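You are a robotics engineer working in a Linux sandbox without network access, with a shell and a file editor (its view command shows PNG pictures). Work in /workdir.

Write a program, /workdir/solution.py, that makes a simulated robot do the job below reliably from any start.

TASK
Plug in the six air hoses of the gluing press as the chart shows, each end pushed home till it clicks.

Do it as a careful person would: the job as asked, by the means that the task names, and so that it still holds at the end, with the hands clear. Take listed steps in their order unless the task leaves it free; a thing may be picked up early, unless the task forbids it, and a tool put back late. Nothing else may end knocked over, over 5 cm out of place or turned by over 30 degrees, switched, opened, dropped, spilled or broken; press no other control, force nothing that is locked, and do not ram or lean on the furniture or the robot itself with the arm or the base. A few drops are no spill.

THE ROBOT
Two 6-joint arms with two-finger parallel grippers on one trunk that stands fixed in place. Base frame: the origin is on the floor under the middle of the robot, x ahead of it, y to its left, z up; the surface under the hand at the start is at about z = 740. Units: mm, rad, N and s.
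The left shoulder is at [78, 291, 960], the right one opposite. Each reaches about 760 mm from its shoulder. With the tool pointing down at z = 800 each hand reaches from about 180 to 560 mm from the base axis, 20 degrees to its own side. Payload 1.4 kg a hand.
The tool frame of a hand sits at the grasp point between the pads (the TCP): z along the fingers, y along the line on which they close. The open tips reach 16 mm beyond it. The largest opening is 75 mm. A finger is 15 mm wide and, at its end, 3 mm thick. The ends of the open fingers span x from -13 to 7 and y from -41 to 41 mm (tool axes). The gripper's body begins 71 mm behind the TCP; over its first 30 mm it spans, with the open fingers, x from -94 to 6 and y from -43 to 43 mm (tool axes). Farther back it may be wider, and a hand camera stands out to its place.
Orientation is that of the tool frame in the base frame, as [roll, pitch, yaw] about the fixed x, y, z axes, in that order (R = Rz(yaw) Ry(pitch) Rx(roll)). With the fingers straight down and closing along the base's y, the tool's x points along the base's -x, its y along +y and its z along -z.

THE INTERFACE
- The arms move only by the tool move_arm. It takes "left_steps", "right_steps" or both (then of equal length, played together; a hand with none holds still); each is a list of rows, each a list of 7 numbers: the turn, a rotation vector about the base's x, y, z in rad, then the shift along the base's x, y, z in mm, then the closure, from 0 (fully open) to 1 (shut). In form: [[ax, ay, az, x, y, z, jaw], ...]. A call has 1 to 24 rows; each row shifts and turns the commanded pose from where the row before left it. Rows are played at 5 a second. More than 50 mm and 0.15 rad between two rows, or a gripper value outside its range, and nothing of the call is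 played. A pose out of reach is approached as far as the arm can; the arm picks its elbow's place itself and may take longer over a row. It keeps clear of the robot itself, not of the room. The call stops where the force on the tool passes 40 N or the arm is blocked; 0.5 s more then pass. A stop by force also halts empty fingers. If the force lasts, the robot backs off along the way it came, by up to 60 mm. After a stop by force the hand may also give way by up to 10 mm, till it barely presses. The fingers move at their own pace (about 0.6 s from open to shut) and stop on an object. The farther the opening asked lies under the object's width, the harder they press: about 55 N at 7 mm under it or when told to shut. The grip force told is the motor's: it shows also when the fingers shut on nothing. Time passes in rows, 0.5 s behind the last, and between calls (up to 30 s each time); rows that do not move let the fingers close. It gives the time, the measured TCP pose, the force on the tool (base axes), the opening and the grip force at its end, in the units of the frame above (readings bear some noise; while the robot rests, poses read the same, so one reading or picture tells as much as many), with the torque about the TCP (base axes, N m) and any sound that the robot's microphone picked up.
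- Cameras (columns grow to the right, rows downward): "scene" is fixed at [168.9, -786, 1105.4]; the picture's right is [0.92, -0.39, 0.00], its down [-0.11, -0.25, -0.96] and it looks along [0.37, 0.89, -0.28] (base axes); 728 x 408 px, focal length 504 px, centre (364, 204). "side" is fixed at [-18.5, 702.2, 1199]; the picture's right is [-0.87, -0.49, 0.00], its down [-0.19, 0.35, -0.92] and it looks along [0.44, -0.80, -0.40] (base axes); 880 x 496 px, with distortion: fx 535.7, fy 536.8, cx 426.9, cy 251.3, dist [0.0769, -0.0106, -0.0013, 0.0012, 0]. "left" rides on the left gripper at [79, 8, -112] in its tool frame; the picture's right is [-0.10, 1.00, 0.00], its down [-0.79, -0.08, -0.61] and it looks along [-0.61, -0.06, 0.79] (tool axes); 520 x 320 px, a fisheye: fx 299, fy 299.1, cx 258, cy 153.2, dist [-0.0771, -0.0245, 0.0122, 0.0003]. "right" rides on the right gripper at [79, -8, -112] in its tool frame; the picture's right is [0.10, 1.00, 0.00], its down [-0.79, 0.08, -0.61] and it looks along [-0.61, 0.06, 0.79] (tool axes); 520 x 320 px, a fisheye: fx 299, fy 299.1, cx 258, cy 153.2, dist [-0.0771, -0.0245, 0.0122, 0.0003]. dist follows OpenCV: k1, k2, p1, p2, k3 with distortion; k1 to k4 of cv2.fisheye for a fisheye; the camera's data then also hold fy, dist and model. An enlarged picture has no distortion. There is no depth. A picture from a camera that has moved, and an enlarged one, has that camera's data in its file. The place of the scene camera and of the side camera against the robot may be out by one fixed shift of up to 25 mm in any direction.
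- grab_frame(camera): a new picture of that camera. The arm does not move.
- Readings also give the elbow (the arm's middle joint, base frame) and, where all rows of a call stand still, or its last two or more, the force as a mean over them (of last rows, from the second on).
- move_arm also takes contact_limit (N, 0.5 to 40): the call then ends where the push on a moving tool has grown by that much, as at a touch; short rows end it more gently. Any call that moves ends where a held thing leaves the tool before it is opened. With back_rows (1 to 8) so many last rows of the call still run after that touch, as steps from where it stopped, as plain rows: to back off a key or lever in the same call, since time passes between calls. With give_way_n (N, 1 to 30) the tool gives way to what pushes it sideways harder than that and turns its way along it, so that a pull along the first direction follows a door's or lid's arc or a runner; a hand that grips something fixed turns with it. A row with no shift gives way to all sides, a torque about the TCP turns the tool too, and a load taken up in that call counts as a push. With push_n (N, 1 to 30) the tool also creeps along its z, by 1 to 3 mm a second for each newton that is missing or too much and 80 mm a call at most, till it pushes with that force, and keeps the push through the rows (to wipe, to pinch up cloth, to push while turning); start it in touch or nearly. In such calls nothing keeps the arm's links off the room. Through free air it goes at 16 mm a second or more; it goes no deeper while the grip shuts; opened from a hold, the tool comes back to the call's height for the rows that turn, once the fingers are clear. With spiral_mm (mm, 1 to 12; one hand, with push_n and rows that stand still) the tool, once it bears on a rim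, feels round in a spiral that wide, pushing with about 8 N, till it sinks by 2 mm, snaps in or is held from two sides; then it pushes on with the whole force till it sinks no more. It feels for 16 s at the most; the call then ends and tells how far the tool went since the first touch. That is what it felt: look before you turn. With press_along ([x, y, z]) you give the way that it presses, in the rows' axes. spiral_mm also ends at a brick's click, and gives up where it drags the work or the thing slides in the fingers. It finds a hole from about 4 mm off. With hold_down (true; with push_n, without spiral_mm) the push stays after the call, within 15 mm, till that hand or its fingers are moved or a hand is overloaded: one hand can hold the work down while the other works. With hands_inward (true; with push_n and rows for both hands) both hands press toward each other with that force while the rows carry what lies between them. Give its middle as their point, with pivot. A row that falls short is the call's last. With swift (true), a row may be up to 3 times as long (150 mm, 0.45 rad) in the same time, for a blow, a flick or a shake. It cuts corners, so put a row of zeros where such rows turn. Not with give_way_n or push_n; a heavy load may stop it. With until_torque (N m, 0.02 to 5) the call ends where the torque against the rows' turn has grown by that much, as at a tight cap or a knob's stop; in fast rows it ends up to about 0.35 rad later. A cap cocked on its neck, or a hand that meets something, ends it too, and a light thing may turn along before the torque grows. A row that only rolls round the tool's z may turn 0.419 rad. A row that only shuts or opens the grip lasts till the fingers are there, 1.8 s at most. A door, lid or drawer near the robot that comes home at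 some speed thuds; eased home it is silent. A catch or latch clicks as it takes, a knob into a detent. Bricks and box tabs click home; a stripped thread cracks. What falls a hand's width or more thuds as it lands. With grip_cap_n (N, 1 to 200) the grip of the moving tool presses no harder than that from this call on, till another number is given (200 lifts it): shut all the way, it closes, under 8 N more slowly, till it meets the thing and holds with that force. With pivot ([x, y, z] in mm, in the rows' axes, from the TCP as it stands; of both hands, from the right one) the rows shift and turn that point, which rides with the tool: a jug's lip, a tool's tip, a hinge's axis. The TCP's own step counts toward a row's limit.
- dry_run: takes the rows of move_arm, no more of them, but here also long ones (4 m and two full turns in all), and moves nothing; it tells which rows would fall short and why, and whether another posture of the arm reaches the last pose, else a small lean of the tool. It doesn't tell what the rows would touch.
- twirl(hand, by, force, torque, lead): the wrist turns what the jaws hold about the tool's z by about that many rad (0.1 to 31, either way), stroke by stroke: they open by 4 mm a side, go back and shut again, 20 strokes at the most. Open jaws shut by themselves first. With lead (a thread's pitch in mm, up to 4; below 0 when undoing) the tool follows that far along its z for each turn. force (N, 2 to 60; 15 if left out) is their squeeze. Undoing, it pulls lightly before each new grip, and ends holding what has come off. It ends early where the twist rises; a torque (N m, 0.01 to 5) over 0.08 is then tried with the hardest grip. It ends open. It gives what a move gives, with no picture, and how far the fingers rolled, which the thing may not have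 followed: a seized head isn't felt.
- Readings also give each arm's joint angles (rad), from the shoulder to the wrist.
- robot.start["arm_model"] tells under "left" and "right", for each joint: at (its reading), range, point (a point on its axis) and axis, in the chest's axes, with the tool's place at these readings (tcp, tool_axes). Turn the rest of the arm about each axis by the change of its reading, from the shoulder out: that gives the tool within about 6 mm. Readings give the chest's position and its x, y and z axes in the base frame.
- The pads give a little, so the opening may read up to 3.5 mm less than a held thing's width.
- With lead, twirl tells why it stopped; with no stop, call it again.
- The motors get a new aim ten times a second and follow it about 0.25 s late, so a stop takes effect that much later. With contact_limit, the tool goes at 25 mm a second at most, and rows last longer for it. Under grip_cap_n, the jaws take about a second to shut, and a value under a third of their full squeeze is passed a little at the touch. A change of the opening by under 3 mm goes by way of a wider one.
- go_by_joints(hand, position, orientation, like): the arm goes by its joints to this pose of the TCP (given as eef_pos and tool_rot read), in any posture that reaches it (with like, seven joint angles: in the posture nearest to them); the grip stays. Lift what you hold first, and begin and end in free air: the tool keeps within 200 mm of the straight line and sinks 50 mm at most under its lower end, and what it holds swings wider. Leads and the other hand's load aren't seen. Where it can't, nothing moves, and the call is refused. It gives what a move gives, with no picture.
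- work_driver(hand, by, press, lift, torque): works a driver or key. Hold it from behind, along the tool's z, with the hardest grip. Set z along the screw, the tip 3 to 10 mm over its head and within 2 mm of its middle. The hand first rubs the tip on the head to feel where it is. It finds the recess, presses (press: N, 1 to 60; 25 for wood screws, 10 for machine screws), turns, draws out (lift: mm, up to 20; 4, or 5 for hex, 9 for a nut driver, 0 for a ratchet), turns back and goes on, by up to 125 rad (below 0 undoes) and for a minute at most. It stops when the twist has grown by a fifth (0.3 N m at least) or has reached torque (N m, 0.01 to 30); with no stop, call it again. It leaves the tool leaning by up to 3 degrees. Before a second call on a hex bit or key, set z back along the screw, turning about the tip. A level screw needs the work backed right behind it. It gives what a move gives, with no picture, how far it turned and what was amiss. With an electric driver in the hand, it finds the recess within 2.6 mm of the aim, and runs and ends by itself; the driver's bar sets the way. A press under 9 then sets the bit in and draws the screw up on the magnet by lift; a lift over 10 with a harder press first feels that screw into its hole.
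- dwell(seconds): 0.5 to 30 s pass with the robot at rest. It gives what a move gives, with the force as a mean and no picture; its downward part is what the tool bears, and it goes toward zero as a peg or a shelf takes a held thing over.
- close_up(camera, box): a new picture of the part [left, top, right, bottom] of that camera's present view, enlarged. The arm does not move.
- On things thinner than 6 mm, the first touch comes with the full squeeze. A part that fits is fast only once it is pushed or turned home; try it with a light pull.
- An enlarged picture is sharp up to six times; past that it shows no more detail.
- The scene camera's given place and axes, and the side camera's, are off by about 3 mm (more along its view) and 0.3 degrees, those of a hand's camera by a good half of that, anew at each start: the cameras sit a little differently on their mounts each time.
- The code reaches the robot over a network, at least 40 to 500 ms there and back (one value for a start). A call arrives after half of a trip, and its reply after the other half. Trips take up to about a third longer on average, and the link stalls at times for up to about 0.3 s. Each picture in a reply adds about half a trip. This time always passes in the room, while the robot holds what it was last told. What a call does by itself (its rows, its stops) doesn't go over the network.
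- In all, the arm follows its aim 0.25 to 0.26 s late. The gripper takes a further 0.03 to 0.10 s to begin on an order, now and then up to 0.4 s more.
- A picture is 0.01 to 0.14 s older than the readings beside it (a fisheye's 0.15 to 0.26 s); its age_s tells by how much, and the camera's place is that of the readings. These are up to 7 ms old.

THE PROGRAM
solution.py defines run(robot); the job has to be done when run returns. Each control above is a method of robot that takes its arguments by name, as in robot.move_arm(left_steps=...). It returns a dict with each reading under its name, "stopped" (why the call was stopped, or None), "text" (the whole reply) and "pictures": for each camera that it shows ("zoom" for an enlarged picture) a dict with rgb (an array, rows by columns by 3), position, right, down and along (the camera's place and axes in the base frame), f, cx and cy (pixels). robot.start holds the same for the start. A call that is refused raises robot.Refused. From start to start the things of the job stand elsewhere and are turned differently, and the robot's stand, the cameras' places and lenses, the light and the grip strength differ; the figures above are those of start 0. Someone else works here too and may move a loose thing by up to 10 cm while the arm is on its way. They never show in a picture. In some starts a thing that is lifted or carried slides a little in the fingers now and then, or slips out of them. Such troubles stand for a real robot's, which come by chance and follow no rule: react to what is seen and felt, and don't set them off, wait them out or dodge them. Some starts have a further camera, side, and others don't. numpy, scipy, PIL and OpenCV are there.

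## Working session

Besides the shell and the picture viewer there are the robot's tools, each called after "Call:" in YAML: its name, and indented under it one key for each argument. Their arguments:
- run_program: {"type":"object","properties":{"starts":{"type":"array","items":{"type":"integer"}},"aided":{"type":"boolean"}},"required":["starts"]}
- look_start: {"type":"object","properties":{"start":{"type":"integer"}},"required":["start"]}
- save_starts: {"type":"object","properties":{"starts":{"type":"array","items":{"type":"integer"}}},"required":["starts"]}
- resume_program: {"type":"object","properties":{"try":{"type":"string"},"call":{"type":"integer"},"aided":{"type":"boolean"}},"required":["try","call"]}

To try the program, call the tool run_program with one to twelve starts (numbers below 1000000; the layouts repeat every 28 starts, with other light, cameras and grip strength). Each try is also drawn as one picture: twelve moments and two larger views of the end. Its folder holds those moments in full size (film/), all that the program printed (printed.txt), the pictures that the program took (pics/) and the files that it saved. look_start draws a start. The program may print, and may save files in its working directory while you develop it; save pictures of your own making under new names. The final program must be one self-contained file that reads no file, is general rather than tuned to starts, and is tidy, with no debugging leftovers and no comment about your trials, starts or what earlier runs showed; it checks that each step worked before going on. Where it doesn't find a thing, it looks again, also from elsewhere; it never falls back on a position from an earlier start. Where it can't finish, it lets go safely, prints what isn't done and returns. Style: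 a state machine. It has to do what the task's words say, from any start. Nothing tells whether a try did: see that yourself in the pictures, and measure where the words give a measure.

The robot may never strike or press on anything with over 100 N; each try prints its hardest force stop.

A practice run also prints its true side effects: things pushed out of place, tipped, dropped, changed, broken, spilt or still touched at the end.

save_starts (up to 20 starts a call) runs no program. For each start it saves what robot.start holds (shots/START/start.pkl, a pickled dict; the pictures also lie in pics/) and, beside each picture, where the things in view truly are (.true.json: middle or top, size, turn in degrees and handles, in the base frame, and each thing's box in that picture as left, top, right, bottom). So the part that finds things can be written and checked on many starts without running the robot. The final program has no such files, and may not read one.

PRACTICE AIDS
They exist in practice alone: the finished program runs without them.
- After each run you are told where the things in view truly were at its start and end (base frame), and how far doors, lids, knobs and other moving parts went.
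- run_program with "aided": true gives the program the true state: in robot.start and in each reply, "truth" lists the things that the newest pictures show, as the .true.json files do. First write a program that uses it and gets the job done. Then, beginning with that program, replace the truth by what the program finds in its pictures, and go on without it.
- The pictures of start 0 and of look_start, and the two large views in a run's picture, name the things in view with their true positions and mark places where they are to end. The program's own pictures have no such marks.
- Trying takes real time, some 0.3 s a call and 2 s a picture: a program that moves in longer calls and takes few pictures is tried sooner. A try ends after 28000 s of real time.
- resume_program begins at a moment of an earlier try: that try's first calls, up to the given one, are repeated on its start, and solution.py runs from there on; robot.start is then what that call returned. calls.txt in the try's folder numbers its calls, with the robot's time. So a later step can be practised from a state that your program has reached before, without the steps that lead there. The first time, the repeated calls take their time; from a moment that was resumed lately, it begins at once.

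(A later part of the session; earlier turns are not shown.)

```bash
cd /workdir && cat src/d_job.py
```

```text
# The chart, in the order of work. The hoses that change sides come last, when the others can't be dragged along.
CHART = {"black": ("valve 6", "vacuum in"), "blue": ("valve 1", "regulator out"),
         "green": ("valve 3", "left clamp open"), "white": ("valve 4", "right clamp open"),
         "red": ("valve 2", "left clamp shut"), "yellow": ("valve 5", "right clamp shut")}
COLOUR_AT = {port: colour for colour, ports in CHART.items() for port in ports}
LEAN, BACK_LEAN = np.radians(40), np.radians(-10)
TRAVEL_Z, HANGING_Z = 100.0, 490.0
# A lifted hose is laid down along this line: plugs between the two middle valves, its bight curving to one side.
LAYING_LINE = np.array([(-100.0, 0), (-165, 0), (-230, 10), (-278, 60), (-285, 130)])
LAYING_TURN = np.radians([0, 0, 10, 40, 55])
ATTEMPTS, LIFTS, INSPECTIONS = 20, 4, 5
Grasp = namedtuple("Grasp", "hold lean flip")
PUSHING = Grasp(SLEEVE_HOLD, LEAN, 0.0)
Loose = namedtuple("Loose", "frame score clutter view")


def ahead(frame, by):
    return frame @ pose(position=by * X)


def raised(frame, by):
    return pose(position=by * Z) @ frame


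def grip_on(plug, grasp=PUSHING):
    """The tool's pose with its fingertips round a plug or its hose, as deep as the plug's underside."""
    axes = tool_axes(grasp.flip, grasp.lean)
    depth = 16 + 6 * np.tan(grasp.lean) - RADIUS / np.cos(grasp.lean)
    return plug @ pose(axes, grasp.hold.along * X - depth * axes[:, 2])


def at_port(port, x, aside=0.0, rise=0.0):
    return pose(position=[x, PORTS[port] + aside, PORT_Z + rise])


def facing(x, y, z, lean):
    return pose(tool_axes(0, lean), [x, y, z])


def above(grip):
    """The tool's pose for a close look before a grip."""
    return raised(grip @ pose(position=-15 * Z), 40)


def can_take(hand, plug, grasp=PUSHING):
    return hand.can_reach(grip_on(plug, grasp)) and hand.can_reach(above(grip_on(plug, grasp)), leeway=12)


def vantage(x, y):
    """The tool's pose that shows a place on the bench between the open fingers."""
    return facing(np.clip(x - 90, -275, -150), y, 185, 0.1)


def dangling(hand, x, y, z, turned=0.0):
    """The tool's pose with a hose hanging down on both sides of its fingers; the higher, the more it must lean."""
    return pose(turn(-0.0037 * max(z - 100, 0) * Y) @ tool_axes(hand.side * (turned - np.pi / 2), 0), [x, y, z])


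def way_up(hand, place):
    x, y = place[:2, 3]
    return [dangling(hand, x + forward, y, z) for forward, z in ((0, 190), (20, 340), (45, HANGING_Z))]


def way_down(hand, length):
    """The tool's poses that lay a hanging hose down like a rope."""
    run = np.r_[0, np.cumsum(np.linalg.norm(np.diff(LAYING_LINE, axis=0), axis=1))]
    heights = np.interp(run, [0, run[-1]], [length, 28])
    return [dangling(hand, x, -hand.side * y, z, turned) for (x, y), z, turned in zip(LAYING_LINE, heights, LAYING_TURN)]


class Job:
    """The state machine: each state is a method that returns the next one."""

    def __init__(self, robot):
        survey = Survey()
        self.robot = robot
        self.hands = [Hand(robot, name, survey) for name in ("left", "right")]
        self.hand = self.hands[0]
        self.plugged = set()
        self.hints = {colour: [] for colour in CHART}
        self.lifted_at = {colour: [] for colour in CHART}
        self.attempts, self.snags, self.searches = Counter(), Counter(), Counter()
        self.relays, self.holds_tried, self.doubts = Counter(), Counter(), Counter()
        self.inspections = self.misses = 0
        self.colour = self.port = self.found = self.loose = None
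        self.plug = self.grasp = self.errand = self.spot = self.hanging = self.held = self.aimed = None

    def run(self):
        state, refusals = self.get_bearings, 0
        while state:
            try:
                state = state()
            except self.robot.Refused as refusal:
                print(f"A call was refused: {refusal}")
                refusals += 1
                state = self.let_go if refusals < 8 else None
        for port in PORTS:
            if port not in self.plugged:
                print(f"Not done: the {COLOUR_AT[port]} hose is not plugged into {port}.")

    # ---- helpers

    def open_ports(self, colour):
        return sorted(set(CHART[colour]) - self.plugged, key=PORTS.get)

    @property
    def gently(self):
        """Options for a move with a hose in tow; the pull allowed grows when it keeps catching."""
        return {"contact_limit": min(12 + 3 * self.snags[self.colour], 27)}

    def holding(self):
        return self.grasp.hold.thinnest < self.hand.gap < self.grasp.hold.thickest

    def park(self, hand):
        if hand.tool[1, 3] * hand.side < 370 or hand.tool[2, 3] < 200:
            hand.get_to(facing(-250, 400 * hand.side, 220, 0.2), 150)

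    def use(self, hand):
        self.park(self.hands[hand.side > 0])
        self.hand = hand
        return hand

    def look_at(self, x, y):
        """A picture of the bench round a place, by the hand in use if that is near enough."""
        near_enough = y * self.hand.side > -70 and self.hand.can_reach(vantage(x, y), leeway=10)
        hand = self.use(self.hand if near_enough else self.hands[int(y < 0)])
        hand.set_gap(WIDE)
        hand.get_to(vantage(x, y), TRAVEL_Z)
        return hand.look()

    def examine(self, plug):
        """A plug of the last view, checked in an enlarged picture; None if it isn't one."""
        picture = self.hand.zoom(apply(plug, MIDDLE), 48)
        fit = fit_either_way(picture, self.colour, plug, [0, 0, .1, 2.5, 2, 0])
        if convincing(fit):
            return Loose(fit.frame, fit.score, clutter(picture, self.colour, fit.frame), self.hand.view)

    def needs_lifting(self):
        """Whether a hose with two loose ends must be drawn out from among the others before it is plugged in."""
        lifts = len(self.lifted_at[self.colour])
        side = np.sign(PORTS[CHART[self.colour][0]])
        spans = [sorted(map(PORTS.get, ports)) for colour, ports in CHART.items() if not self.open_ports(colour)]
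        ys = [loose.frame[1, 3] for loose in self.found]
        enclosed = any(low + 15 < y < high - 15 for low, high in spans for y in ys)
        return lifts < LIFTS and (any(side * y < -110 for y in ys) or len(ys) < 2 - (lifts > 1)
                                  or (enclosed and not lifts) or self.relays[self.port] >= 3)

    def withdraw(self):
        """Opens the fingers a little and draws them back and up."""
        hand = self.hand
        hand.grip(max(hand.gap + 9, 15))
        back = raised(hand.tool @ pose(position=-20 * Z), 10)
        hand.go(back, raised(back, 40))

    # ---- states

    def get_bearings(self):
        """Each hand looks over its half of the bench, which places the press and the plugs."""
        for y in (230, 90, -90, -230):
            picture = self.look_at(-130, y)
            for colour, plugs in self.hints.items():
                plugs += [plug for plug in find_plugs(picture, colour) if all(apart(plug, other) > 20 for other in plugs)]
        return self.choose_hose

    def choose_hose(self):
        """Takes the next hose with a loose end; one that gives trouble is put off."""
        colours = [colour for colour in CHART if self.open_ports(colour) and self.attempts[colour] < ATTEMPTS]
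        if not colours:
            return self.inspect
        self.colour = min(colours, key=lambda colour: 2 * self.attempts[colour] // ATTEMPTS)
        self.attempts[self.colour] += 1
        return self.find_ends

    def find_ends(self):
        """Looks for the hose's loose plugs: first where they were seen last, then elsewhere."""
        ports = self.open_ports(self.colour)
        centre = np.median([plug[:2, 3] for plug in self.hints[self.colour]] or [(-110, PORTS[ports[0]])], axis=0)
        elsewhere = sorted(product((-80, -210), (340, 200, 60, -60, -200, -340)),
                           key=lambda place: np.linalg.norm(place - centre))
        found = []
        for count, place in enumerate([centre] + elsewhere):
            for plug in find_plugs(self.look_at(*place), self.colour):
                if all(apart(plug, other.frame) > 12 for other in found):
                    found += filter(None, [self.examine(plug)])
            if len(found) >= len(ports) or (found and count >= 3):
                break
        self.found = sorted(sorted(found, key=lambda loose: -loose.score)[:len(ports)], key=lambda loose: loose.frame[1, 3])
        if found:
            self.hints[self.colour] = [loose.frame for loose in self.found]
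        return self.choose_end

    def choose_end(self):
        """The plug with the longer way goes first, so that the hose doesn't come to lie on its own other plug."""
        ports = self.open_ports(self.colour)
        middle = np.mean([loose.frame[1, 3] for loose in self.found] or [0])
        self.port = max(ports, key=lambda port: abs(PORTS[port] - middle))
        if len(ports) == 2 and self.needs_lifting():
            return self.plan_lift
        if not self.found:
            self.searches[self.colour] += 1
            self.attempts[self.colour] += 2
            return self.inspect if self.searches[self.colour] % 2 else self.plan_fishing
        self.loose = self.found[-1 if self.port == ports[-1] else 0]
        return self.plan

    def plan(self):
        """Sends a clear plug straight to its port, if a hand reaches both."""
        plug, port_y = self.loose.frame, PORTS[self.port]
        pushers = [hand for hand in self.hands if port_y * hand.side > -60 and can_take(hand, plug)]
        if not pushers or self.loose.clutter[SLEEVE_HOLD] > 18 * 2 ** self.relays[self.port]:
            return self.plan_relay
        self.use(max(pushers, key=lambda hand: hand.side * (port_y + 2 * plug[1, 3])))
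        self.plug, self.grasp, self.errand = plug, PUSHING, self.carry
        return self.hover

    def plan_relay(self):
        """A plug that is hemmed in or out of reach is first moved to a free spot, by itself or by its hose."""
        plug = self.loose.frame
        options = [(area + 12 * (hold is NUT_HOLD), plug, hold) for hold, area in self.loose.clutter.items()]
        for place, _ in find_hoses(self.loose.view, self.colour):
            way = apply(plug, CONE * X) - place[:3, 3]
            if place[:3, 0] @ way < 0:
                place = place @ pose(turn(np.pi * Z))
            length = np.linalg.norm(way) - CONE
            if 42 < length < 120 and min(place[:3, 0] @ unit(way), plug[:3, 0] @ unit(way)) > 0.85:
                options.append((15 + 0.25 * length, ahead(place, length), HOSE_HOLD._replace(along=-length)))
        options.sort(key=lambda option: option[0] + 60 * self.holds_tried[self.port, option[2].part])
        return self.choose_way([option[1:] for option in options], plug[:2, 3])

    def plan_fishing(self):
        """A plug that doesn't show is drawn into view by its hose, taken far from the end that is plugged in."""
        port_y = PORTS[next(port for port in CHART[self.colour] if port != self.port)]
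        places = [place for aside in (-130, 0, 130) for place, _ in
                  find_hoses(self.look_at(-190, np.clip(port_y + aside, -380, 380)), self.colour)]
        places.sort(key=lambda place: -np.hypot(place[0, 3], place[1, 3] - port_y))
        options = [(ahead(place, 100), HOSE_HOLD._replace(along=-100.0)) for place in places[:15]]
        return self.choose_way(options, (-100, (port_y + PORTS[self.port]) / 2))

    def choose_way(self, options, place):
        """Chooses a hand, a grasp and a free spot near a place, from where the plug can go to its port."""
        x, y = place
        port_y = PORTS[self.port]
        if abs(port_y) > 60 and y * np.sign(port_y) < -30:
            y = 20 * np.sign(port_y)
        near = np.array([np.clip(x, -140, -100), np.clip(y, -350, 350)])
        spots = free_spots(self.look_at(*near), near)
        movers = sorted(self.hands, key=lambda hand: -hand.side * place[1])
        ways = [(plug, Grasp(hold, lean, flip), hand) for plug, hold in options
                for lean, flip, hand in product((LEAN, LEAN / 2, BACK_LEAN), (0.0, np.pi), movers)]
        ways = list(islice((way for way in ways if can_take(way[2], *way[:2])), 16))
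        for heading, (plug, grasp, hand), spot in product((0, 0.5, -0.5, 1.0, -1.0, 1.6, -1.6), ways, spots):
            if can_take(hand, lying(*spot, heading), grasp):
                self.use(hand)
                self.plug, self.grasp, self.spot, self.errand = plug, grasp, lying(*spot, heading), self.relay
                return self.hover
        return self.choose_hose

    def plan_lift(self):
        """Chooses a clear place to lift the hose by: far from its plugs, and behind the hoses that are plugged in."""
        plugs = self.hints[self.colour] or [lying(-100, 0, 0)]
        tried, places = self.lifted_at[self.colour], []
        middle = np.mean([apply(plug, -140 * X)[1] for plug in plugs])

        def length_to(place):
            return min(min(np.linalg.norm(apply(plug, STEM * X) - place[:3, 3]) for plug in plugs), TIP_TO_TIP / 2)

        def merit(place, shown):
            return (length_to(place) - 1.5 * max(place[0, 3] + 260, 0) + 40 * shown
                    - 100 * sum(apart(place, other) < 35 for other in tried))

        side = np.sign(PORTS[self.port])
        for aside in (0, -110, 110):
            places += find_hoses(self.look_at(-190, np.clip(middle + aside, -380, 380)), self.colour)
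            if any(merit(*place) > 130 for place in places):
                break
        places.sort(key=lambda place: -merit(*place))
        for (place, _), hand, flip in product(places[:20], sorted(self.hands, key=lambda hand: hand.side * side), (0.0, np.pi)):
            grasp = Grasp(HOSE_HOLD, BACK_LEAN, flip)
            if (length_to(place) > 50 and -2.0 < hand.side * heading_of(grip_on(place, grasp)) < 1.2 and can_take(hand, place, grasp)
                    and all(hand.can_reach(goal, leeway=40) for goal in way_up(hand, place))):
                self.use(hand)
                self.plug, self.grasp, self.errand = place, grasp, self.lift
                self.hanging = TIP_TO_TIP - max(length_to(place), 120)
                return self.hover
        tried.append(plugs[0])
        return self.choose_end

    def hover(self):
        """Looks again from close by at what is to be gripped, in case it has been moved."""
        hand, hold = self.hand, self.grasp.hold
        hand.set_gap(NARROW + 10)
        if not hand.get_to(above(grip_on(self.plug, self.grasp)), TRAVEL_Z):
            return self.choose_hose
        picture = hand.look()
        if hold.part == "hose":
            seen = hose_near(picture, self.colour, ahead(self.plug, hold.along))
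            seen = None if seen is None else ahead(seen, -hold.along)
        elif self.plug[2, 3] > PORT_Z - 5:
            seen = self.plug
        else:
            fit = fit_lying(hand.zoom(apply(self.plug, MIDDLE), 40), self.colour, self.plug)
            seen = fit.frame if convincing(fit) else None
        if seen is None:
            self.doubts[self.colour] += 1
            return self.choose_hose if self.doubts[self.colour] % 3 else self.pick_up
        if hand.can_reach(grip_on(seen, self.grasp), leeway=8):
            self.plug = seen
        return self.pick_up

    def pick_up(self):
        """Grips, and draws the plug back so that a hose that lies on its front slides off."""
        hand, hold = self.hand, self.grasp.hold
        goal = grip_on(self.plug, self.grasp)
        self.holds_tried[self.port, hold.part] += 1
        hand.set_gap(hold.opening)
        if not hand.go(raised(goal, 30), raised(goal, 16), pace=15):
            return self.choose_hose
        hand.settle(raised(goal, 16))
        hand.touch_down(goal[2, 3] - (7 if apply(self.plug, hold.along * X)[2] < RADIUS + 2 else 1))
        hand.grip(SHUT)
        if not self.holding():
            self.withdraw()
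            return self.choose_hose
        short = apply(inv(self.plug), goal[:3, 3]) - apply(inv(self.plug), hand.tool[:3, 3])
        self.held = inv(goal) @ self.plug @ pose(position=short * [1, 0, 1])
        self.hints[self.colour] = [plug for plug in self.hints[self.colour] if apart(plug, self.plug) > 20]
        drawn = pose(position=max(hold.along - STEM, -54) * unit(self.plug[:3, 0] * [1, 1, 0])) @ hand.tool
        hand.go(raised(drawn, 5), raised(drawn, 35), pace=15)
        self.misses = 0
        return self.errand

    def relay(self):
        """Lays the plug down on the chosen spot so that the hose trails straight behind it."""
        self.relays[self.port] += 1
        hanging = max(CONE - self.grasp.hold.along, 0)
        over = raised(ahead(self.spot, min(hanging - 50, 20)) @ inv(self.held), 25 + hanging)
        if not (self.hand.travel(over, 70 + hanging, **self.gently)
                and self.hand.go(raised(self.spot @ inv(self.held), 10), **self.gently)):
            self.snags[self.colour] += 1
        return self.let_go

    def let_go(self):
        """Sets down what the fingers hold."""
        hand = self.hand
        if self.held is not None:
            plug = hand.tool @ self.held
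            if self.holding():
                plug = lying(min(plug[0, 3], -60), plug[1, 3], heading_of(plug))
                goal = plug @ inv(self.held)
                if hand.tool[2, 3] > goal[2, 3] + 25 or hand.tool[0, 3] > goal[0, 3] + 10:
                    hand.go(raised(goal, min(hand.tool[2, 3] - goal[2, 3], 100)), raised(goal, 20), pace=20)
                hand.touch_down(goal[2, 3] - 3)
            self.hints[self.colour].append(plug)
            self.held = None
            self.withdraw()
        return self.choose_hose

    def lift(self):
        """Draws the hose up from under the others till it hangs free; where it catches, it gives slack and tries
        again from the side."""
        hand, catches = self.hand, 0
        self.lifted_at[self.colour].append(self.plug)
        self.relays.clear()
        path = way_up(hand, self.plug) + [dangling(hand, *LAYING_LINE[0], HANGING_Z)]
        while path and self.holding():
            if hand.go(path[0], **self.gently) and np.linalg.norm((hand.kept_clear(path[0]) - hand.tool)[:3, 3]) < 14:
                path.pop(0)
                continue
            catches += 1
            if catches > 3:
                self.snags[self.colour] += 1
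                hand.go(dangling(hand, *self.plug[:2, 3], 150), pace=20)
                return self.let_go
            x, y, z = hand.tool[:3, 3]
            hand.go(dangling(hand, x, y, max(z - 70, 50)), dangling(hand, x, y + 40 * (-1) ** catches, max(z - 50, 60)))
        return self.let_go if path else self.lay_down

    def lay_down(self):
        self.hand.rest(2)
        self.hints[self.colour] = [lying(-140, 0, 0)]
        if not self.hand.go(*way_down(self.hand, self.hanging), pace=14):
            return self.let_go
        self.held = None
        self.withdraw()
        return self.choose_hose

    def carry(self):
        """Brings the plug before its port; a long way is taken high, so that the hose sweeps nothing along."""
        hand, goal = self.hand, at_port(self.port, -45, rise=8) @ inv(self.held)
        height = np.clip(0.6 * abs(goal[1, 3] - hand.tool[1, 3]), 70, 150)
        if hand.travel(goal, height, **self.gently) and self.holding():
            return self.line_up
        self.snags[self.colour] += self.holding()
        return self.let_go

    def line_up(self):
        """Measures how the plug sits in the fingers; one that sits badly is laid down and taken anew."""
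        hand = self.hand
        if not (hand.go(at_port(self.port, -29, rise=1) @ inv(self.held)) and self.holding()):
            return self.let_go
        hand.look()
        expected = hand.tool @ self.held
        fit = fit_plug(hand.zoom(apply(expected, MIDDLE), 22), self.colour, expected, [.25, .04, .02, 1.5, 1.5, 2.5])
        tilt = (inv(expected) @ fit.frame)[2, 0]
        if self.misses >= 3 or ((abs(tilt) > 0.13 or fit.brass < 0.08) and self.relays[self.port] < 3):
            return self.take_anew
        tip = apply(fit.frame, MIDDLE) + (STEM * X - MIDDLE) @ expected[:3, :3].T + 26 * (tilt - np.clip(tilt, -.05, .05)) * Z
        self.aimed = ahead(inv(hand.tool) @ pose(expected[:3, :3], tip), -STEM)
        return self.push

    def take_anew(self):
        near = np.array([-110, PORTS[self.port]])
        self.hand.go(at_port(self.port, -50, rise=20) @ inv(self.held))
        self.hand.travel(vantage(*near) @ pose(turn(0.3 * Y)), TRAVEL_Z, **self.gently)
        self.spot = lying(*free_spots(self.hand.look(), near)[0], 0)
        return self.relay

    def push(self):
        """Steers the plug along the port's axis in short steps, making up for the arm's give, till it clicks."""
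        hand = self.hand
        start, forward = hand.told, hand.survey.press()[:3, 0]
        aside, rise = (0.0, 0.8, -0.8)[self.misses], 1.0
        commanded, depth = np.zeros(6), (hand.tool @ self.aimed)[0, 3]
        for count in range(18):
            step = step_to(hand.told, hand.reading_for(at_port(self.port, depth, aside, rise) @ inv(self.aimed)))
            step *= 0.55 if count and depth < -14 else 0.9
            step[3:] += 4.5 * forward
            commanded += step
            went_on = hand.play([step / 2] * 2)
            lag = commanded - step_to(start, hand.told)
            clicked = "snap" in hand.heard or "click" in hand.heard
            depth, _, height = (hand.tool @ self.aimed)[:3, 3]
            missed = depth < -10 and (lag[3:] @ forward > 17 or (depth > -16 and height < PORT_Z - 3.5))
            if clicked or missed or not went_on or lag[3:] @ forward > 40:
                break
        if went_on:
            hand.play([-lag / 4] * 4)
        if clicked:
            self.plugged.add(self.port)
            self.held = None
            self.withdraw()
            return self.choose_hose
        self.misses += 1
        hand.go(pose(position=-22 * X) @ hand.tool, pace=10)
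        return self.line_up

    def inspect(self):
        """Checks every port: a plug that stands out is pushed in anew, one that is missing is fetched again."""
        self.inspections += 1
        proud = []
        ports = list(PORTS)[::self.hand.side]
        for group in (ports[first:first + 3] for first in range(0, 12, 3)):
            view = self.look_at(-60, np.mean([PORTS[port] for port in group]))
            for port in group:
                picture = self.hand.zoom(apply(at_port(port, HOME_X - 1), MIDDLE), 32)
                fit = max((fit_plug(picture, COLOUR_AT[port], at_port(port, x), [.25, .01, .01, 2, .7, .5]) for x in (-2, -8)),
                          key=lambda fit: fit.score)
                if convincing(fit) and fit.frame[0, 3] > HOME_X - 1.8:
                    self.plugged.add(port)
                    continue
                if port in self.plugged:
                    self.plugged.remove(port)
                    self.hints[COLOUR_AT[port]] = []
                if convincing(fit):
                    proud.append((port, Loose(at_port(port, fit.frame[0, 3]), fit.score, {SLEEVE_HOLD: 0}, view)))
        if self.inspections >= INSPECTIONS:
            return self.finish
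        if proud:
            self.port, self.loose = proud[0]
            self.colour = COLOUR_AT[self.port]
            return self.plan
        unfinished = any(self.open_ports(colour) and self.attempts[colour] < ATTEMPTS for colour in CHART)
        return self.choose_hose if unfinished else self.finish

    def finish(self):
        self.park(self.hand)


def run(robot):
    Job(robot).run()
```

```bash
cd /workdir && cat src/z_dev.py; cat mock.py; cat seq.py; ls runs; ls runs/016* | head -30
```

```text
# ---------------- development hooks
import pickle, time, functools
np.set_printoptions(precision=1,suppress=True,linewidth=220)
_LOG=open('log.txt','w'); _REC=[]; _S=dict(n=0,t=0,truth=None,state='',job=None,pic=None)
def note(*a): print(*a,file=_LOG,flush=True)
def deg(s): return np.r_[np.degrees(s[:3]),s[3:]]
def short(f): return '(%.1f %.1f %.1f h%.0f p%.0f)'%(*f[:3,3],np.degrees(heading_of(f)),np.degrees(np.arcsin(np.clip(f[2,0],-1,1))))
def truths(colour):
    out=[]
    for t in _S['truth'] or []:
        if t['name']==colour+' hose plug':
            h=np.radians(t['yaw']+90); out.append('[%.0f %.0f %.0f h%.0f t%.0f]'%(*(np.array(t['centre'])-[536,-10,740]+[8.5*np.cos(h),8.5*np.sin(h),0]),t['yaw']+90,t['tilt']))
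    return ' '.join(out)
class Proxy:
    def __init__(s,r): s.r=r; s.start=r.start; s.Refused=r.Refused
    def __getattr__(s,k):
        def call(**kw):
            out=getattr(s.r,k)(**kw); _S['n']+=1; _S['t']=out.get('time_s',_S['t'])
            if out.get('pictures'): _S['truth']=out.get('truth')
            odd={a:b for a,b in out.items() if not a.startswith(('left_','right_','chest')) and a not in('time_s','stopped','text','pictures','truth','heard')}
            if odd and k=='move_arm': note('   ODD',str(odd)[:300])
            return out
        return call
def wrap(owner,name,after):
    f=getattr(owner,name) if not isinstance(owner,dict) else owner[name]
    @functools.wraps(f)
    def g(*a,**k):
        r=f(*a,**k); after(r,*a,**k); return r
    if isinstance(owner,dict): owner[name]=g
    else: setattr(owner,name,g)
def _play(r,h,steps,**o):
    note('   %d %.0fs %s %d'%(_S['n'],_S['t'],h.name[0],len(steps)),deg(np.sum(steps,0)) if len(steps) else '','at',h.tool[:3,3],'F',h.force,'gap',h.gap,h.heard,(h.stopped or '')[:60],'' if r or h.stopped else 'SHORT')
wrap(Hand,'play',_play)
def _prep(r,h,p,b):
    p.n=_S['n']; j=_S['job']
    _REC.append(dict(kind='pic',n=p.n,hand=h.name,zoom=p.fisheye is None,frame=p.frame,tool=h.tool,gap=h.gap,bench=b,truth=_S['truth'],state=_S['state'],port=j.port,colour=j.colour,sighted=getattr(p,'sighted',None),mount=h.mount,press=h.survey.press()))
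    if p.fisheye is not None: note('  look',p.n,h.name,'sighted',p.sighted,'offset',deg(step_to(np.eye(4),h.offset)))
wrap(Hand,'prepare',_prep)
def _fit(r,p,c,f,s,*a,**k):
    _REC.append(dict(kind='fit',n=p.n,colour=c,prior=f,spread=s,fit=tuple(r),state=_S['state']))
    if p.fisheye is None: note('  fit',p.n,c,short(f),'->',short(r.frame),(np.array(r[1:])*100).round().astype(int),truths(c))
wrap(globals(),'fit_plug',_fit)
wrap(globals(),'find_plugs',lambda r,p,c:(r or _S['state']!='get_bearings') and note('  found',p.n,c,*map(short,r),truths(c)))
wrap(globals(),'clutter',lambda r,p,c,f:note('  clutter',[int(v) for v in r.values()]))
wrap(globals(),'find_hoses',lambda r,p,c:note('  hoses',p.n,c,len(r)))
def _shot(job):
    c='side' if 'side' in job.robot.start['pictures'] else 'scene'
    job.robot.grab_frame(camera=c); note('  shot',_S['n'],c,truths(job.colour))
def _run(self):
    _S['job']=self; state=self.get_bearings
    try:
        while state:
            name=_S['state']=state.__name__
            note('%s %s %s try %d t=%.0f n=%d'%(name.upper(),self.port,self.colour,self.attempts[self.colour],_S['t'],_S['n']),short(self.spot) if name=='relay' else '%s %.0f lean %.0f flip %.0f %s %s %s'%(self.grasp.hold.part,self.grasp.hold.along,np.degrees(self.grasp.lean),self.grasp.flip,self.hand.name,short(self.plug),self.errand.__name__) if name=='hover' else self.hanging if name=='lift' else '')
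            if name=='lay_down': _shot(self)
            state=state()
            if _S['t']>LIMIT: note('TIME'); break
    finally:
        pickle.dump(_REC,open('rec.pkl','wb')); note('END open',[p for p in PORTS if p not in self.plugged],dict(self.attempts))
Job.run=_run
LIMIT=1400
def run(robot):
    Job(Proxy(robot)).run()
"Kinematic stand-in for the robot, to smoke-test the state machine."
import sys,os,pickle,numpy as np,copy
seed=int(sys.argv[1]) if len(sys.argv)>1 else 0; wild=float(sys.argv[2]) if len(sys.argv)>2 else 0
os.makedirs('/workdir/tmp/mock',exist_ok=True); os.chdir('/workdir/tmp/mock')
G={}; src=open('/workdir/final.py').read(); exec(compile(src,'/workdir/final.py','exec'),G); globals().update({k:v for k,v in G.items() if not k.startswith('__')})
rng=np.random.default_rng(seed)
W=Survey().press()
PL=[dict(c=c,f=lying(rng.uniform(-170,-40),y+d,rng.uniform(-.6,.6)+(rng.uniform(-3,3) if rng.random()<wild else 0)),port=None) for c,y in dict(yellow=300,blue=190,green=60,black=-50,red=-190,white=-290).items() for d in(-26,26)]
class R:
    class Refused(Exception): pass
    def __init__(s):
        s.start=pickle.load(open('/workdir/shots/0/start.pkl','rb')); s.st=dict(s.start); s.t=0; s.held={}; s.high=False
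        s.h={n:Hand(s,n,Survey()) for n in('left','right')}
    def move_arm(s,contact_limit=None,**kw):
        (k,rows),=kw.items(); n=k[:-6]; h=s.h[n]; f=h.told; assert 1<=len(rows)<=24; st=s.st=dict(s.st,stopped=None,pictures={}); st.pop('heard',None)
        for r in rows:
            assert np.linalg.norm(r[:3])<=.15 and np.linalg.norm(r[3:6])<=50 and 0<=r[6]<=1,r
            f=nudge(f,np.array(r[:6])); q,ok=h.chain.solve(f@inv(h.slack),h.angles); h.angles=q
            if not ok: print('unreachable',n,G['_S']['state'],G['_S']['n'],'h%.0f'%np.degrees(heading_of(f)),np.round(q,1))
            T=h.tool
            if h.overlap(T)>16: print('body',n,G['_S']['state'],G['_S']['n'],round(h.overlap(T)))
            if contact_limit and apply(T,FINGER)[:,2].min()<0: st['stopped']='touch'; break
            if n in s.held:
                p,rel=s.held[n]; p['f']=T@rel; s.high=s.high or T[2,3]>480
                if s.g>10 and p['f'][0,3]>-2 and not p['port']: p['port']=min(PORTS,key=lambda k:abs(PORTS[k]-p['f'][1,3])); st['heard']='snap'
        gap=75*(1-r[6]); T=h.tool
        if gap<10 and n not in s.held:
            for p in PL:
                for a,g in[(-18,14.4),(-2,15)]+[(-a,3) for a in range(45,260,5)]:
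                    if n not in s.held and np.linalg.norm(apply(p['f'],a*X)-apply(T,[0,0,10]))<8 and rng.random()>wild/3: s.held[n]=(p,inv(T)@p['f']); s.g=g; p['port']=None
        if n in s.held and (gap>s.g or rng.random()<wild/20):
            p,_=s.held.pop(n); p['f']=at_port(p['port'],-1.5) if p['port'] else lying(min(p['f'][0,3],-25),p['f'][1,3],heading_of(p['f']))
            if s.high:
                for k,q in enumerate(q for q in PL if q['c']==p['c']): q['f']=lying(-130-k*rng.uniform(0,130),70*k-35,rng.uniform(-.3,.3))
            s.high=False
        a=np.zeros(7); a[Chain.USED]=h.angles; s.t+=.2*len(rows)+.9
        st.update({n+'_eef_pos':f[:3,3],n+'_tool_rot':Rotation.from_matrix(f[:3,:3]).as_euler('xyz'),n+'_joint angles':a,n+'_finger_gap':s.g if n in s.held else gap,'time_s':s.t}); h.take(st)
        return st
    def dwell(s,seconds): return s.st
    def grab_frame(s,camera): return dict(s.st,pictures={camera:s.start['pictures'].get(camera)})
    def close_up(s,camera,box):
        assert 0<=box[0]<box[2]<=520 and 0<=box[1]<box[3]<=320,box
        return dict(s.st,pictures={'zoom':dict(s.start['pictures'][camera],model=None)})
G['sight_press']=lambda *a:None
G['bench_colour']=lambda p:np.array([120.,120,120])
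G['find_plugs']=lambda p,c,*a,**k:[q['f'] for q in PL if q['c']==c and not q['port'] and p.inside(p.pixels(q['f'][:3,3]),40)]
def _fit(p,c,f,*a,**k):
    q=min((q for q in PL if q['c']==c),key=lambda q:apart(q['f'],f)); ok=apart(q['f'],f)<12
    return Fit(q['f'] if ok else f,*(np.array([1.5,.7,.6,.5,.05])*ok))
G['fit_plug']=_fit
G['clutter']=lambda *a:{h:100*(rng.random()<wild)*rng.random() for h in (SLEEVE_HOLD,NUT_HOLD)}
G['find_hoses']=lambda p,c:[(f if f[0,0]>0 else f@pose(turn(np.pi*Z)),.8) for q in PL if q['c']==c and not q['port'] for a in range(50,250,10) for f in [ahead(q['f'],-a)] if p.inside(p.pixels(f[:3,3]),15) and -330<f[0,3]<-40]
exec(open('/workdir/src/z_dev.py').read(),G)
if os.environ.get('X'): exec(open('/workdir/src/x_exp.py').read(),G)
r=R(); G['run'](r); print('t',round(r.t),[(p['c'],p['port']) for p in PL if COLOUR_AT.get(p['port'])!=p['c']])
import sys,re
for d in sys.argv[1:]:
    print('==',d); line=''
    for l in open(d+'/log.txt'):
        m=re.match(r'([A-Z_]+) (.*) (\w+) try (\d+) t=(\d+) n=(\d+)',l)
        if m:
            st=m[1]
            if st=='CHOOSE_HOSE': 
                line=line.replace('  ',' ')
                if line and (not line.endswith('find_ends choose_end plan hover pick_up carry line_up push*') or '-v' in sys.argv): print(re.sub(r'hover(\S*) pick_up',r'grip\1',line.replace('find_ends choose_end ','')))
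                line=''; continue
            if not line: line=f'{m[3]} #{m[4]} t{m[5]} n{m[6]}:'
            line+=' '+st.lower()+('('+l.split('n='+m[6])[1].split()[0]+')' if st=='HOVER' and ' sleeve' not in l else '')
        elif 'snap' in l and l.startswith('   '): line+='*'
        elif l.startswith('   ') and 'SHORT' in l and not line.endswith(('push','push*')): line+='<'
        elif l.startswith('   ') and 'stopped' in l and not line.endswith(('pick_up','let_go')): line+='!'
        if l.startswith('   ') and ' pop' in l: line+='POP'
        if 0: pass
        elif l.startswith(('END','TIME')): print(line,'\n',l.strip()[:110])
003_start20
004_start0
005_start0
005_start17
005_start23
006_start23
007_start8
008_start23
009_start23
010_start23
011_start28
011_start31
011_start38
011_start45
012_start28
012_start31
012_start38
012_start45
013_start12
013_start2
013_start20
013_start5
013_start6
013_start7
014_start58
014_start61
014_start63
014_start68
014_start74
014_start76
014_start78
014_start79
015_start23
016_start102
016_start104
016_start106
016_start107
016_start110
016_start84
016_start86
016_start89
016_start91
016_start93
016_start96
016_start98
runs/016_start102:
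calls.txt
film
film.png
log.txt
pics
printed.txt
rec.pkl
solution.py

runs/016_start104:
calls.txt
film
film.png
log.txt
pics
printed.txt
rec.pkl
solution.py

runs/016_start106:
calls.txt
film
film.png
log.txt
pics
printed.txt
rec.pkl
solution.py
```

```bash
cd /workdir && python3 seq.py runs/016_start*; cat t_rel.py v_after.py v_seq.py
```

```text
== runs/016_start102
None #0 t0 n0: get_bearings
blue #2 t174 n110: plan plan_relay grip(hose)
red #1 t426 n284: plan_lift grip(hose) lift lay_down
red #2 t490 n309: plan grip carry line_up take_anew relay let_go
yellow #1 t633 n404: plan_lift grip(hose) lift lay_down
yellow #2 t703 n431: plan plan_relay grip relay let_go
yellow #4 t843 n525: inspect finish 
 END open [] {'black': 2, 'blue': 3, 'green': 2, 'white': 2, 'red': 4, 'yellow': 4}
== runs/016_start104
None #0 t0 n0: get_bearings
blue #2 t179 n116: plan plan_relay grip(hose) relay let_go
green #1 t252 n167: plan plan_relay hover(hose)
green #2 t265 n178: plan plan_relay hover(hose)
green #3 t278 n189: plan plan_relay grip(hose)
green #4 t298 n205: plan plan_relay hover(hose)
green #5 t311 n216: plan plan_relay grip(hose) relay let_go
green #6 t346 n236: plan_lift grip(hose) lift lay_down
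green #7 t410 n262: plan plan_relay grip(nut) relay let_go
green #9 t511 n318: plan plan_relay grip(nut) relay let_go
white #1 t594 n377: plan plan_relay grip relay let_go
white #2 t626 n398: plan_lift grip(hose) lift lay_down
white #3 t691 n423: plan plan_relay grip(hose) relay let_go
white #4 t725 n444: plan plan_relay grip relay let_go
red #1 t849 n530: plan_lift grip(hose) lift lay_down
red #2 t930 n568: plan plan_relay grip relay let_go
red #3 t965 n590: plan plan_relay grip(nut) relay let_go
yellow #1 t1096 n681: plan_lift grip(hose) lift lay_down
yellow #2 t1176 n715: plan plan_relay grip(hose) relay let_go
yellow #3 t1218 n737: plan plan_relay grip(hose) relay let_go
yellow #4 t1254 n759: plan plan_relay grip
yellow #5 t1277 n779: plan plan_relay grip(hose) relay let_go
yellow #6 t1312 n802: plan_lift grip(hose) lift lay_down
yellow #7 t1379 n829: find_ends choose_end plan plan_relay hover pick_up 
 TIME
yellow #7 t1379 n829: find_ends choose_end plan plan_relay hover pick_up 
 END open ['valve 5', 'right clamp shut'] {'black': 2, 'blue': 3, 'green': 10, 'white': 6, 'red': 5, 'yellow': 
== runs/016_start106
None #0 t0 n0: get_bearings
blue #1 t133 n80: plan plan_relay grip(hose) relay let_go
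white #2 t399 n264: plan plan_relay grip(hose) relay let_go
red #1 t477 n313: plan_lift grip(hose) lift lay_down
yellow #1 t637 n406: plan_lift grip(hose) lift lay_down
yellow #3 t803 n497: inspect finish 
 END open [] {'black': 2, 'blue': 3, 'green': 2, 'white': 3, 'red': 3, 'yellow': 3}
== runs/016_start107
None #0 t0 n0: get_bearings
green #1 t213 n143: plan plan_relay grip(nut) relay let_go
green #3 t301 n197: plan plan_relay grip(nut) relay let_go
red #1 t479 n319: plan_lift grip(hose) lift lay_down
red #2 t543 n344: plan plan_relay grip relay let_go
red #4 t629 n400: plan plan_relay grip relay let_go
red #5 t665 n423: plan plan_relay hover(hose)
red #6 t678 n436: plan plan_relay hover(hose)
red #7 t694 n449: plan plan_relay grip(hose) relay let_go
yellow #1 t773 n506: plan_lift grip(hose) lift lay_down
yellow #2 t837 n534: plan plan_relay grip(nut) relay let_go
yellow #3 t875 n557: plan plan_relay grip relay let_go
yellow #5 t1022 n654: inspect finish 
 END open [] {'black': 2, 'blue': 2, 'green': 4, 'white': 2, 'red': 8, 'yellow': 5}
== runs/016_start110
None #0 t0 n0: get_bearings
black #2 t85 n48: plan grip carry line_up push line_up take_anew relay let_go
black #3 t154 n100: plan plan_relay grip(hose) relay let_go
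black #4 t188 n121: plan plan_relay grip(hose) relay let_go
green #2 t392 n276: plan plan_relay grip(nut) relay let_go
white #1 t482 n334: plan plan_relay grip relay let_go
red #1 t614 n422: plan_lift grip(hose) lift lay_down
red #3 t723 n480: plan plan_relay hover(hose)
yellow #1 t784 n527: plan_lift grip(hose) lift lay_down
yellow #3 t953 n622: inspect finish 
 END open [] {'black': 5, 'blue': 2, 'green': 3, 'white': 3, 'red': 4, 'yellow': 3}
== runs/016_start84
None #0 t0 n0: get_bearings
green #1 t209 n147: plan plan_relay grip(hose) relay let_go
green #2 t244 n167: plan_lift grip(hose) lift lay_down
green #4 t361 n223: plan plan_relay hover(hose)
green #5 t375 n233: plan plan_relay hover(hose)
green #6 t390 n244: plan plan_relay grip(hose)
green #7 t411 n259: plan plan_relay grip relay let_go
green #8 t442 n280: plan grip carry let_go
red #1 t608 n395: plan_lift grip(hose) lift lay_down
yellow #1 t768 n486: plan_lift grip(hose) lift lay_down
yellow #2 t840 n512: plan plan_relay grip(hose)< relay< let_go
yellow #4 t991 n607: inspect finish 
 END open [] {'black': 2, 'blue': 2, 'green': 9, 'white': 2, 'red': 3, 'yellow': 4}
== runs/016_start86
None #0 t0 n0: get_bearings
green #1 t232 n144: plan plan_relay grip(nut)
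green #2 t256 n162: plan plan_relay grip relay let_go
green #3 t291 n183: plan_lift grip(hose) lift lay_down
green #4 t356 n208: find_ends< choose_end plan plan_relay grip relay let_go
green #5 t395 n232: plan plan_relay grip(hose) relay let_go
white #1 t533 n315: plan plan_relay grip(nut) relay let_go
white #2 t572 n337: plan grip carry line_up push line_up push!! line_up let_go
red #1 t745 n457: plan_lift grip(hose) lift lay_down
red #2 t814 n482: plan grip carry line_up push line_up take_anew relay let_go
red #3 t904 n531: plan plan_relay grip(nut) relay let_go
yellow #1 t1035 n622: plan_lift hover(hose)
yellow #2 t1051 n635: plan_lift grip(hose) lift lay_down
yellow #3 t1128 n663: find_ends<< choose_end plan grip carry line_up push*
yellow #4 t1242 n736: inspect finish 
 END open [] {'black': 2, 'blue': 2, 'green': 7, 'white': 4, 'red': 5, 'yellow': 4}
== runs/016_start89
None #0 t0 n0: get_bearings
blue #1 t147 n79: plan plan_relay grip(hose) relay let_go
green #1 t281 n167: plan_lift grip(hose) lift lay_down
red #1 t574 n324: plan_lift grip(hose) lift lay_down
yellow #1 t755 n416: plan_lift grip(hose) lift lay_down
yellow #2 t834 n444: plan plan_relay grip(hose) relay let_go
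yellow #3 t878 n465: plan plan_relay grip(nut) relay let_go
yellow #4 t912 n486: plan plan_relay grip relay let_go
yellow #5 t950 n509: plan_lift grip(hose) lift lay_down
yellow #6 t1020 n536: plan plan_relay grip relay let_go
yellow #8 t1191 n629: inspect finish 
 END open [] {'black': 2, 'blue': 3, 'green': 3, 'white': 2, 'red': 3, 'yellow': 8}
== runs/016_start91
None #0 t0 n0: get_bearings
white #1 t301 n211: plan plan_relay grip(nut) relay let_go
white #3 t390 n266: plan plan_relay grip(hose) relay let_go
red #1 t472 n319: plan_lift grip(hose) lift lay_down
yellow #1 t633 n416: plan_lift grip(hose) lift lay_down
yellow #2 t702 n451: plan plan_relay grip(hose) relay let_go
yellow #4 t838 n543: inspect finish 
 END open [] {'black': 2, 'blue': 2, 'green': 2, 'white': 4, 'red': 3, 'yellow': 4}
== runs/016_start93
None #0 t0 n0: get_bearings
blue #2 t169 n110: plan plan_relay grip(hose) relay let_go
blue #3 t201 n129: plan plan_relay grip relay let_go
green #1 t273 n180: plan plan_relay grip(hose)
green #2 t293 n196: plan plan_relay grip relay let_go
green #3 t325 n217: plan_lift hover(hose)
green #4 t342 n229: plan_lift grip(hose) lift lay_down
green #5 t403 n254: plan plan_relay hover(hose)
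green #6 t421 n266: plan plan_relay grip(hose) relay let_go
green #8 t508 n317: plan plan_relay grip(hose) relay let_go
white #1 t591 n371: plan plan_relay grip relay let_go
white #2 t628 n394: plan plan_relay grip(hose) relay let_go
white #3 t663 n414: plan plan_relay grip(nut) relay let_go
white #4 t695 n435: plan_lift grip(hose) lift lay_down
white #5 t763 n460: plan plan_relay hover(hose)
white #6 t776 n471: plan plan_relay grip relay let_go
red #1 t905 n555: plan_lift grip(hose) lift lay_down
red #3 t1028 n613: plan plan_relay hover(hose)
red #4 t1042 n623: plan plan_relay hover(hose)
red #5 t1056 n633: plan plan_relay grip(hose) relay let_go
yellow #1 t1131 n682: plan_lift grip(hose) lift lay_down
yellow #3 t1262 n748: plan plan_relay grip(hose) relay let_go
yellow #4 t1299 n768: plan plan_relay grip relay let_go
yellow #5 t1374 n824: inspect finish 
 TIME
yellow #5 t1374 n824: inspect finish 
 END open [] {'black': 2, 'blue': 4, 'green': 9, 'white': 8, 'red': 6, 'yellow': 5}
== runs/016_start96
None #0 t0 n0: get_bearings
blue #1 t157 n80: plan grip carry line_up take_anew relay let_go
green #1 t305 n174: plan plan_relay grip(hose) relay let_go
red #1 t542 n325: plan_lift grip(hose) lift lay_down
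red #2 t606 n350: plan plan_relay grip relay let_go
red #3 t645 n372: plan plan_relay grip(hose) relay let_go
red #4 t689 n395: plan_lift grip(hose) lift lay_down
red #5 t757 n423: plan plan_relay grip relay let_go
red #6 t799 n446: plan plan_relay grip(nut) relay let_go
yellow #1 t955 n537: plan_lift grip(hose) lift lay_down
yellow #2 t1033 n564: plan plan_relay grip(nut) relay!! let_go
yellow #3 t1075 n590: plan plan_relay grip(hose) relay let_go
yellow #4 t1112 n612: plan plan_relay grip relay let_go
yellow #5 t1149 n635: plan_lift grip(hose) lift lay_down
yellow #6 t1219 n662: plan plan_relay grip relay let_go
yellow #8 t1324 n723: plan plan_relay grip
yellow #9 t1354 n743: plan plan_relay grip(hose) relay let_go
yellow #10 t1397 n767: find_ends 
 TIME
yellow #10 t1397 n767: find_ends 
 END open ['valve 5'] {'black': 2, 'blue': 3, 'green': 3, 'white': 2, 'red': 8, 'yellow': 10}
== runs/016_start98
None #0 t0 n0: get_bearings
green #1 t226 n148: plan_lift grip(hose) lift lay_down
white #1 t399 n243: plan plan_relay grip(nut) relay let_go
red #1 t533 n330: plan_lift grip(hose) lift lay_down
red #3 t654 n390: plan plan_relay hover(hose)
yellow #1 t722 n440: plan_lift grip(hose) lift lay_down
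yellow #2 t791 n467: plan plan_relay hover(hose)
yellow #3 t812 n482: plan plan_relay grip relay!! let_go
yellow #4 t848 n506: plan plan_relay grip(hose)
yellow #5 t875 n525: plan plan_relay hover(hose)
yellow #6 t890 n538: plan plan_relay grip(hose) relay let_go
yellow #8 t1027 n626: inspect finish 
 END open [] {'black': 2, 'blue': 2, 'green': 3, 'white': 3, 'red': 4, 'yellow': 8}
import sys,re
d=sys.argv[1]; a,b=int(sys.argv[2]),int(sys.argv[3]); on=False
for l in open(d+'/log.txt'):
    m=re.match(r'([A-Z_]+) .* n=(\d+)',l)
    if m: on=a<=int(m[2])<=b; st=m[1]
    if not on: continue
    l=re.sub(r' +',' ',l.strip())
    if m and st in('HOVER','RELAY','LIFT'): print(st,m[2],l.split('n='+m[2])[1])
    elif l.startswith('found'): print('  ',l[:170])
    elif l.startswith(('clutter','hoses')): print('  ',l)
    elif 'SHORT' in l or ('ODD' in l and 'short' in l) or ('stopped' in l and 'ODD' not in l and st not in('PICK_UP','LET_GO')) or (st=='PICK_UP' and ' 1 [0. 0.' in l): print('  ',l[:200])
"First wide view after a given state. usage: v_after.py STATE first count dirs"
from recs import *
ims=[]
for d in sys.argv[4:]:
    P,F=load(d); L=open(d+'/log.txt').read()
    for m in re.finditer(r'^%s .* n=(\d+)(.*)'%sys.argv[1],L,re.M):
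        n=int(m[1]); r=next((r for k,r in P.items() if k>n and not r['zoom']),None)
        if r is None: continue
        im=cv2.imread(r['file']); im=np.clip(im*min(2,125/np.median(im)),0,255).astype(np.uint8)[::-1,::-1][130:,70:-70].copy()
        h=re.findall(r'^LIFT .* n=\d+ (\d+)',L[:m.start()],re.M)
        cv2.putText(im,f"{d.split('start')[1]} {r['n']} {r['colour']} {h[-1] if h and sys.argv[1]=='LAY_DOWN' else ''}",(2,14),0,.5,(0,255,255)); ims.append(im)
a,k=int(sys.argv[2]),int(sys.argv[3]); print(len(ims))
mont(ims[a:a+k],'tmp/a.png',4,1)
"Wide views between calls. usage: v_seq.py dir a b [dir a b ...]"
from recs import *
ims=[]; A=sys.argv[1:]
for d,a,b in zip(A[::3],A[1::3],A[2::3]):
    P,F=load(glob.glob('runs/'+d)[0])
    for n,r in P.items():
        if int(a)<=n<=int(b) and not r['zoom'] and r['state'] in os.environ.get('ST','find_ends').split():
            im=cv2.imread(r['file']); im=np.clip(im*min(2,125/np.median(im)),0,255).astype(np.uint8)[::-1,::-1][110:,70:-70].copy()
            cv2.putText(im,f"{d.split('t')[-1]} {n} {r['colour']} {r['state']}",(2,14),0,.5,(0,255,255)); ims.append(im)
mont(ims[:20],'tmp/a.png',4,1)
```

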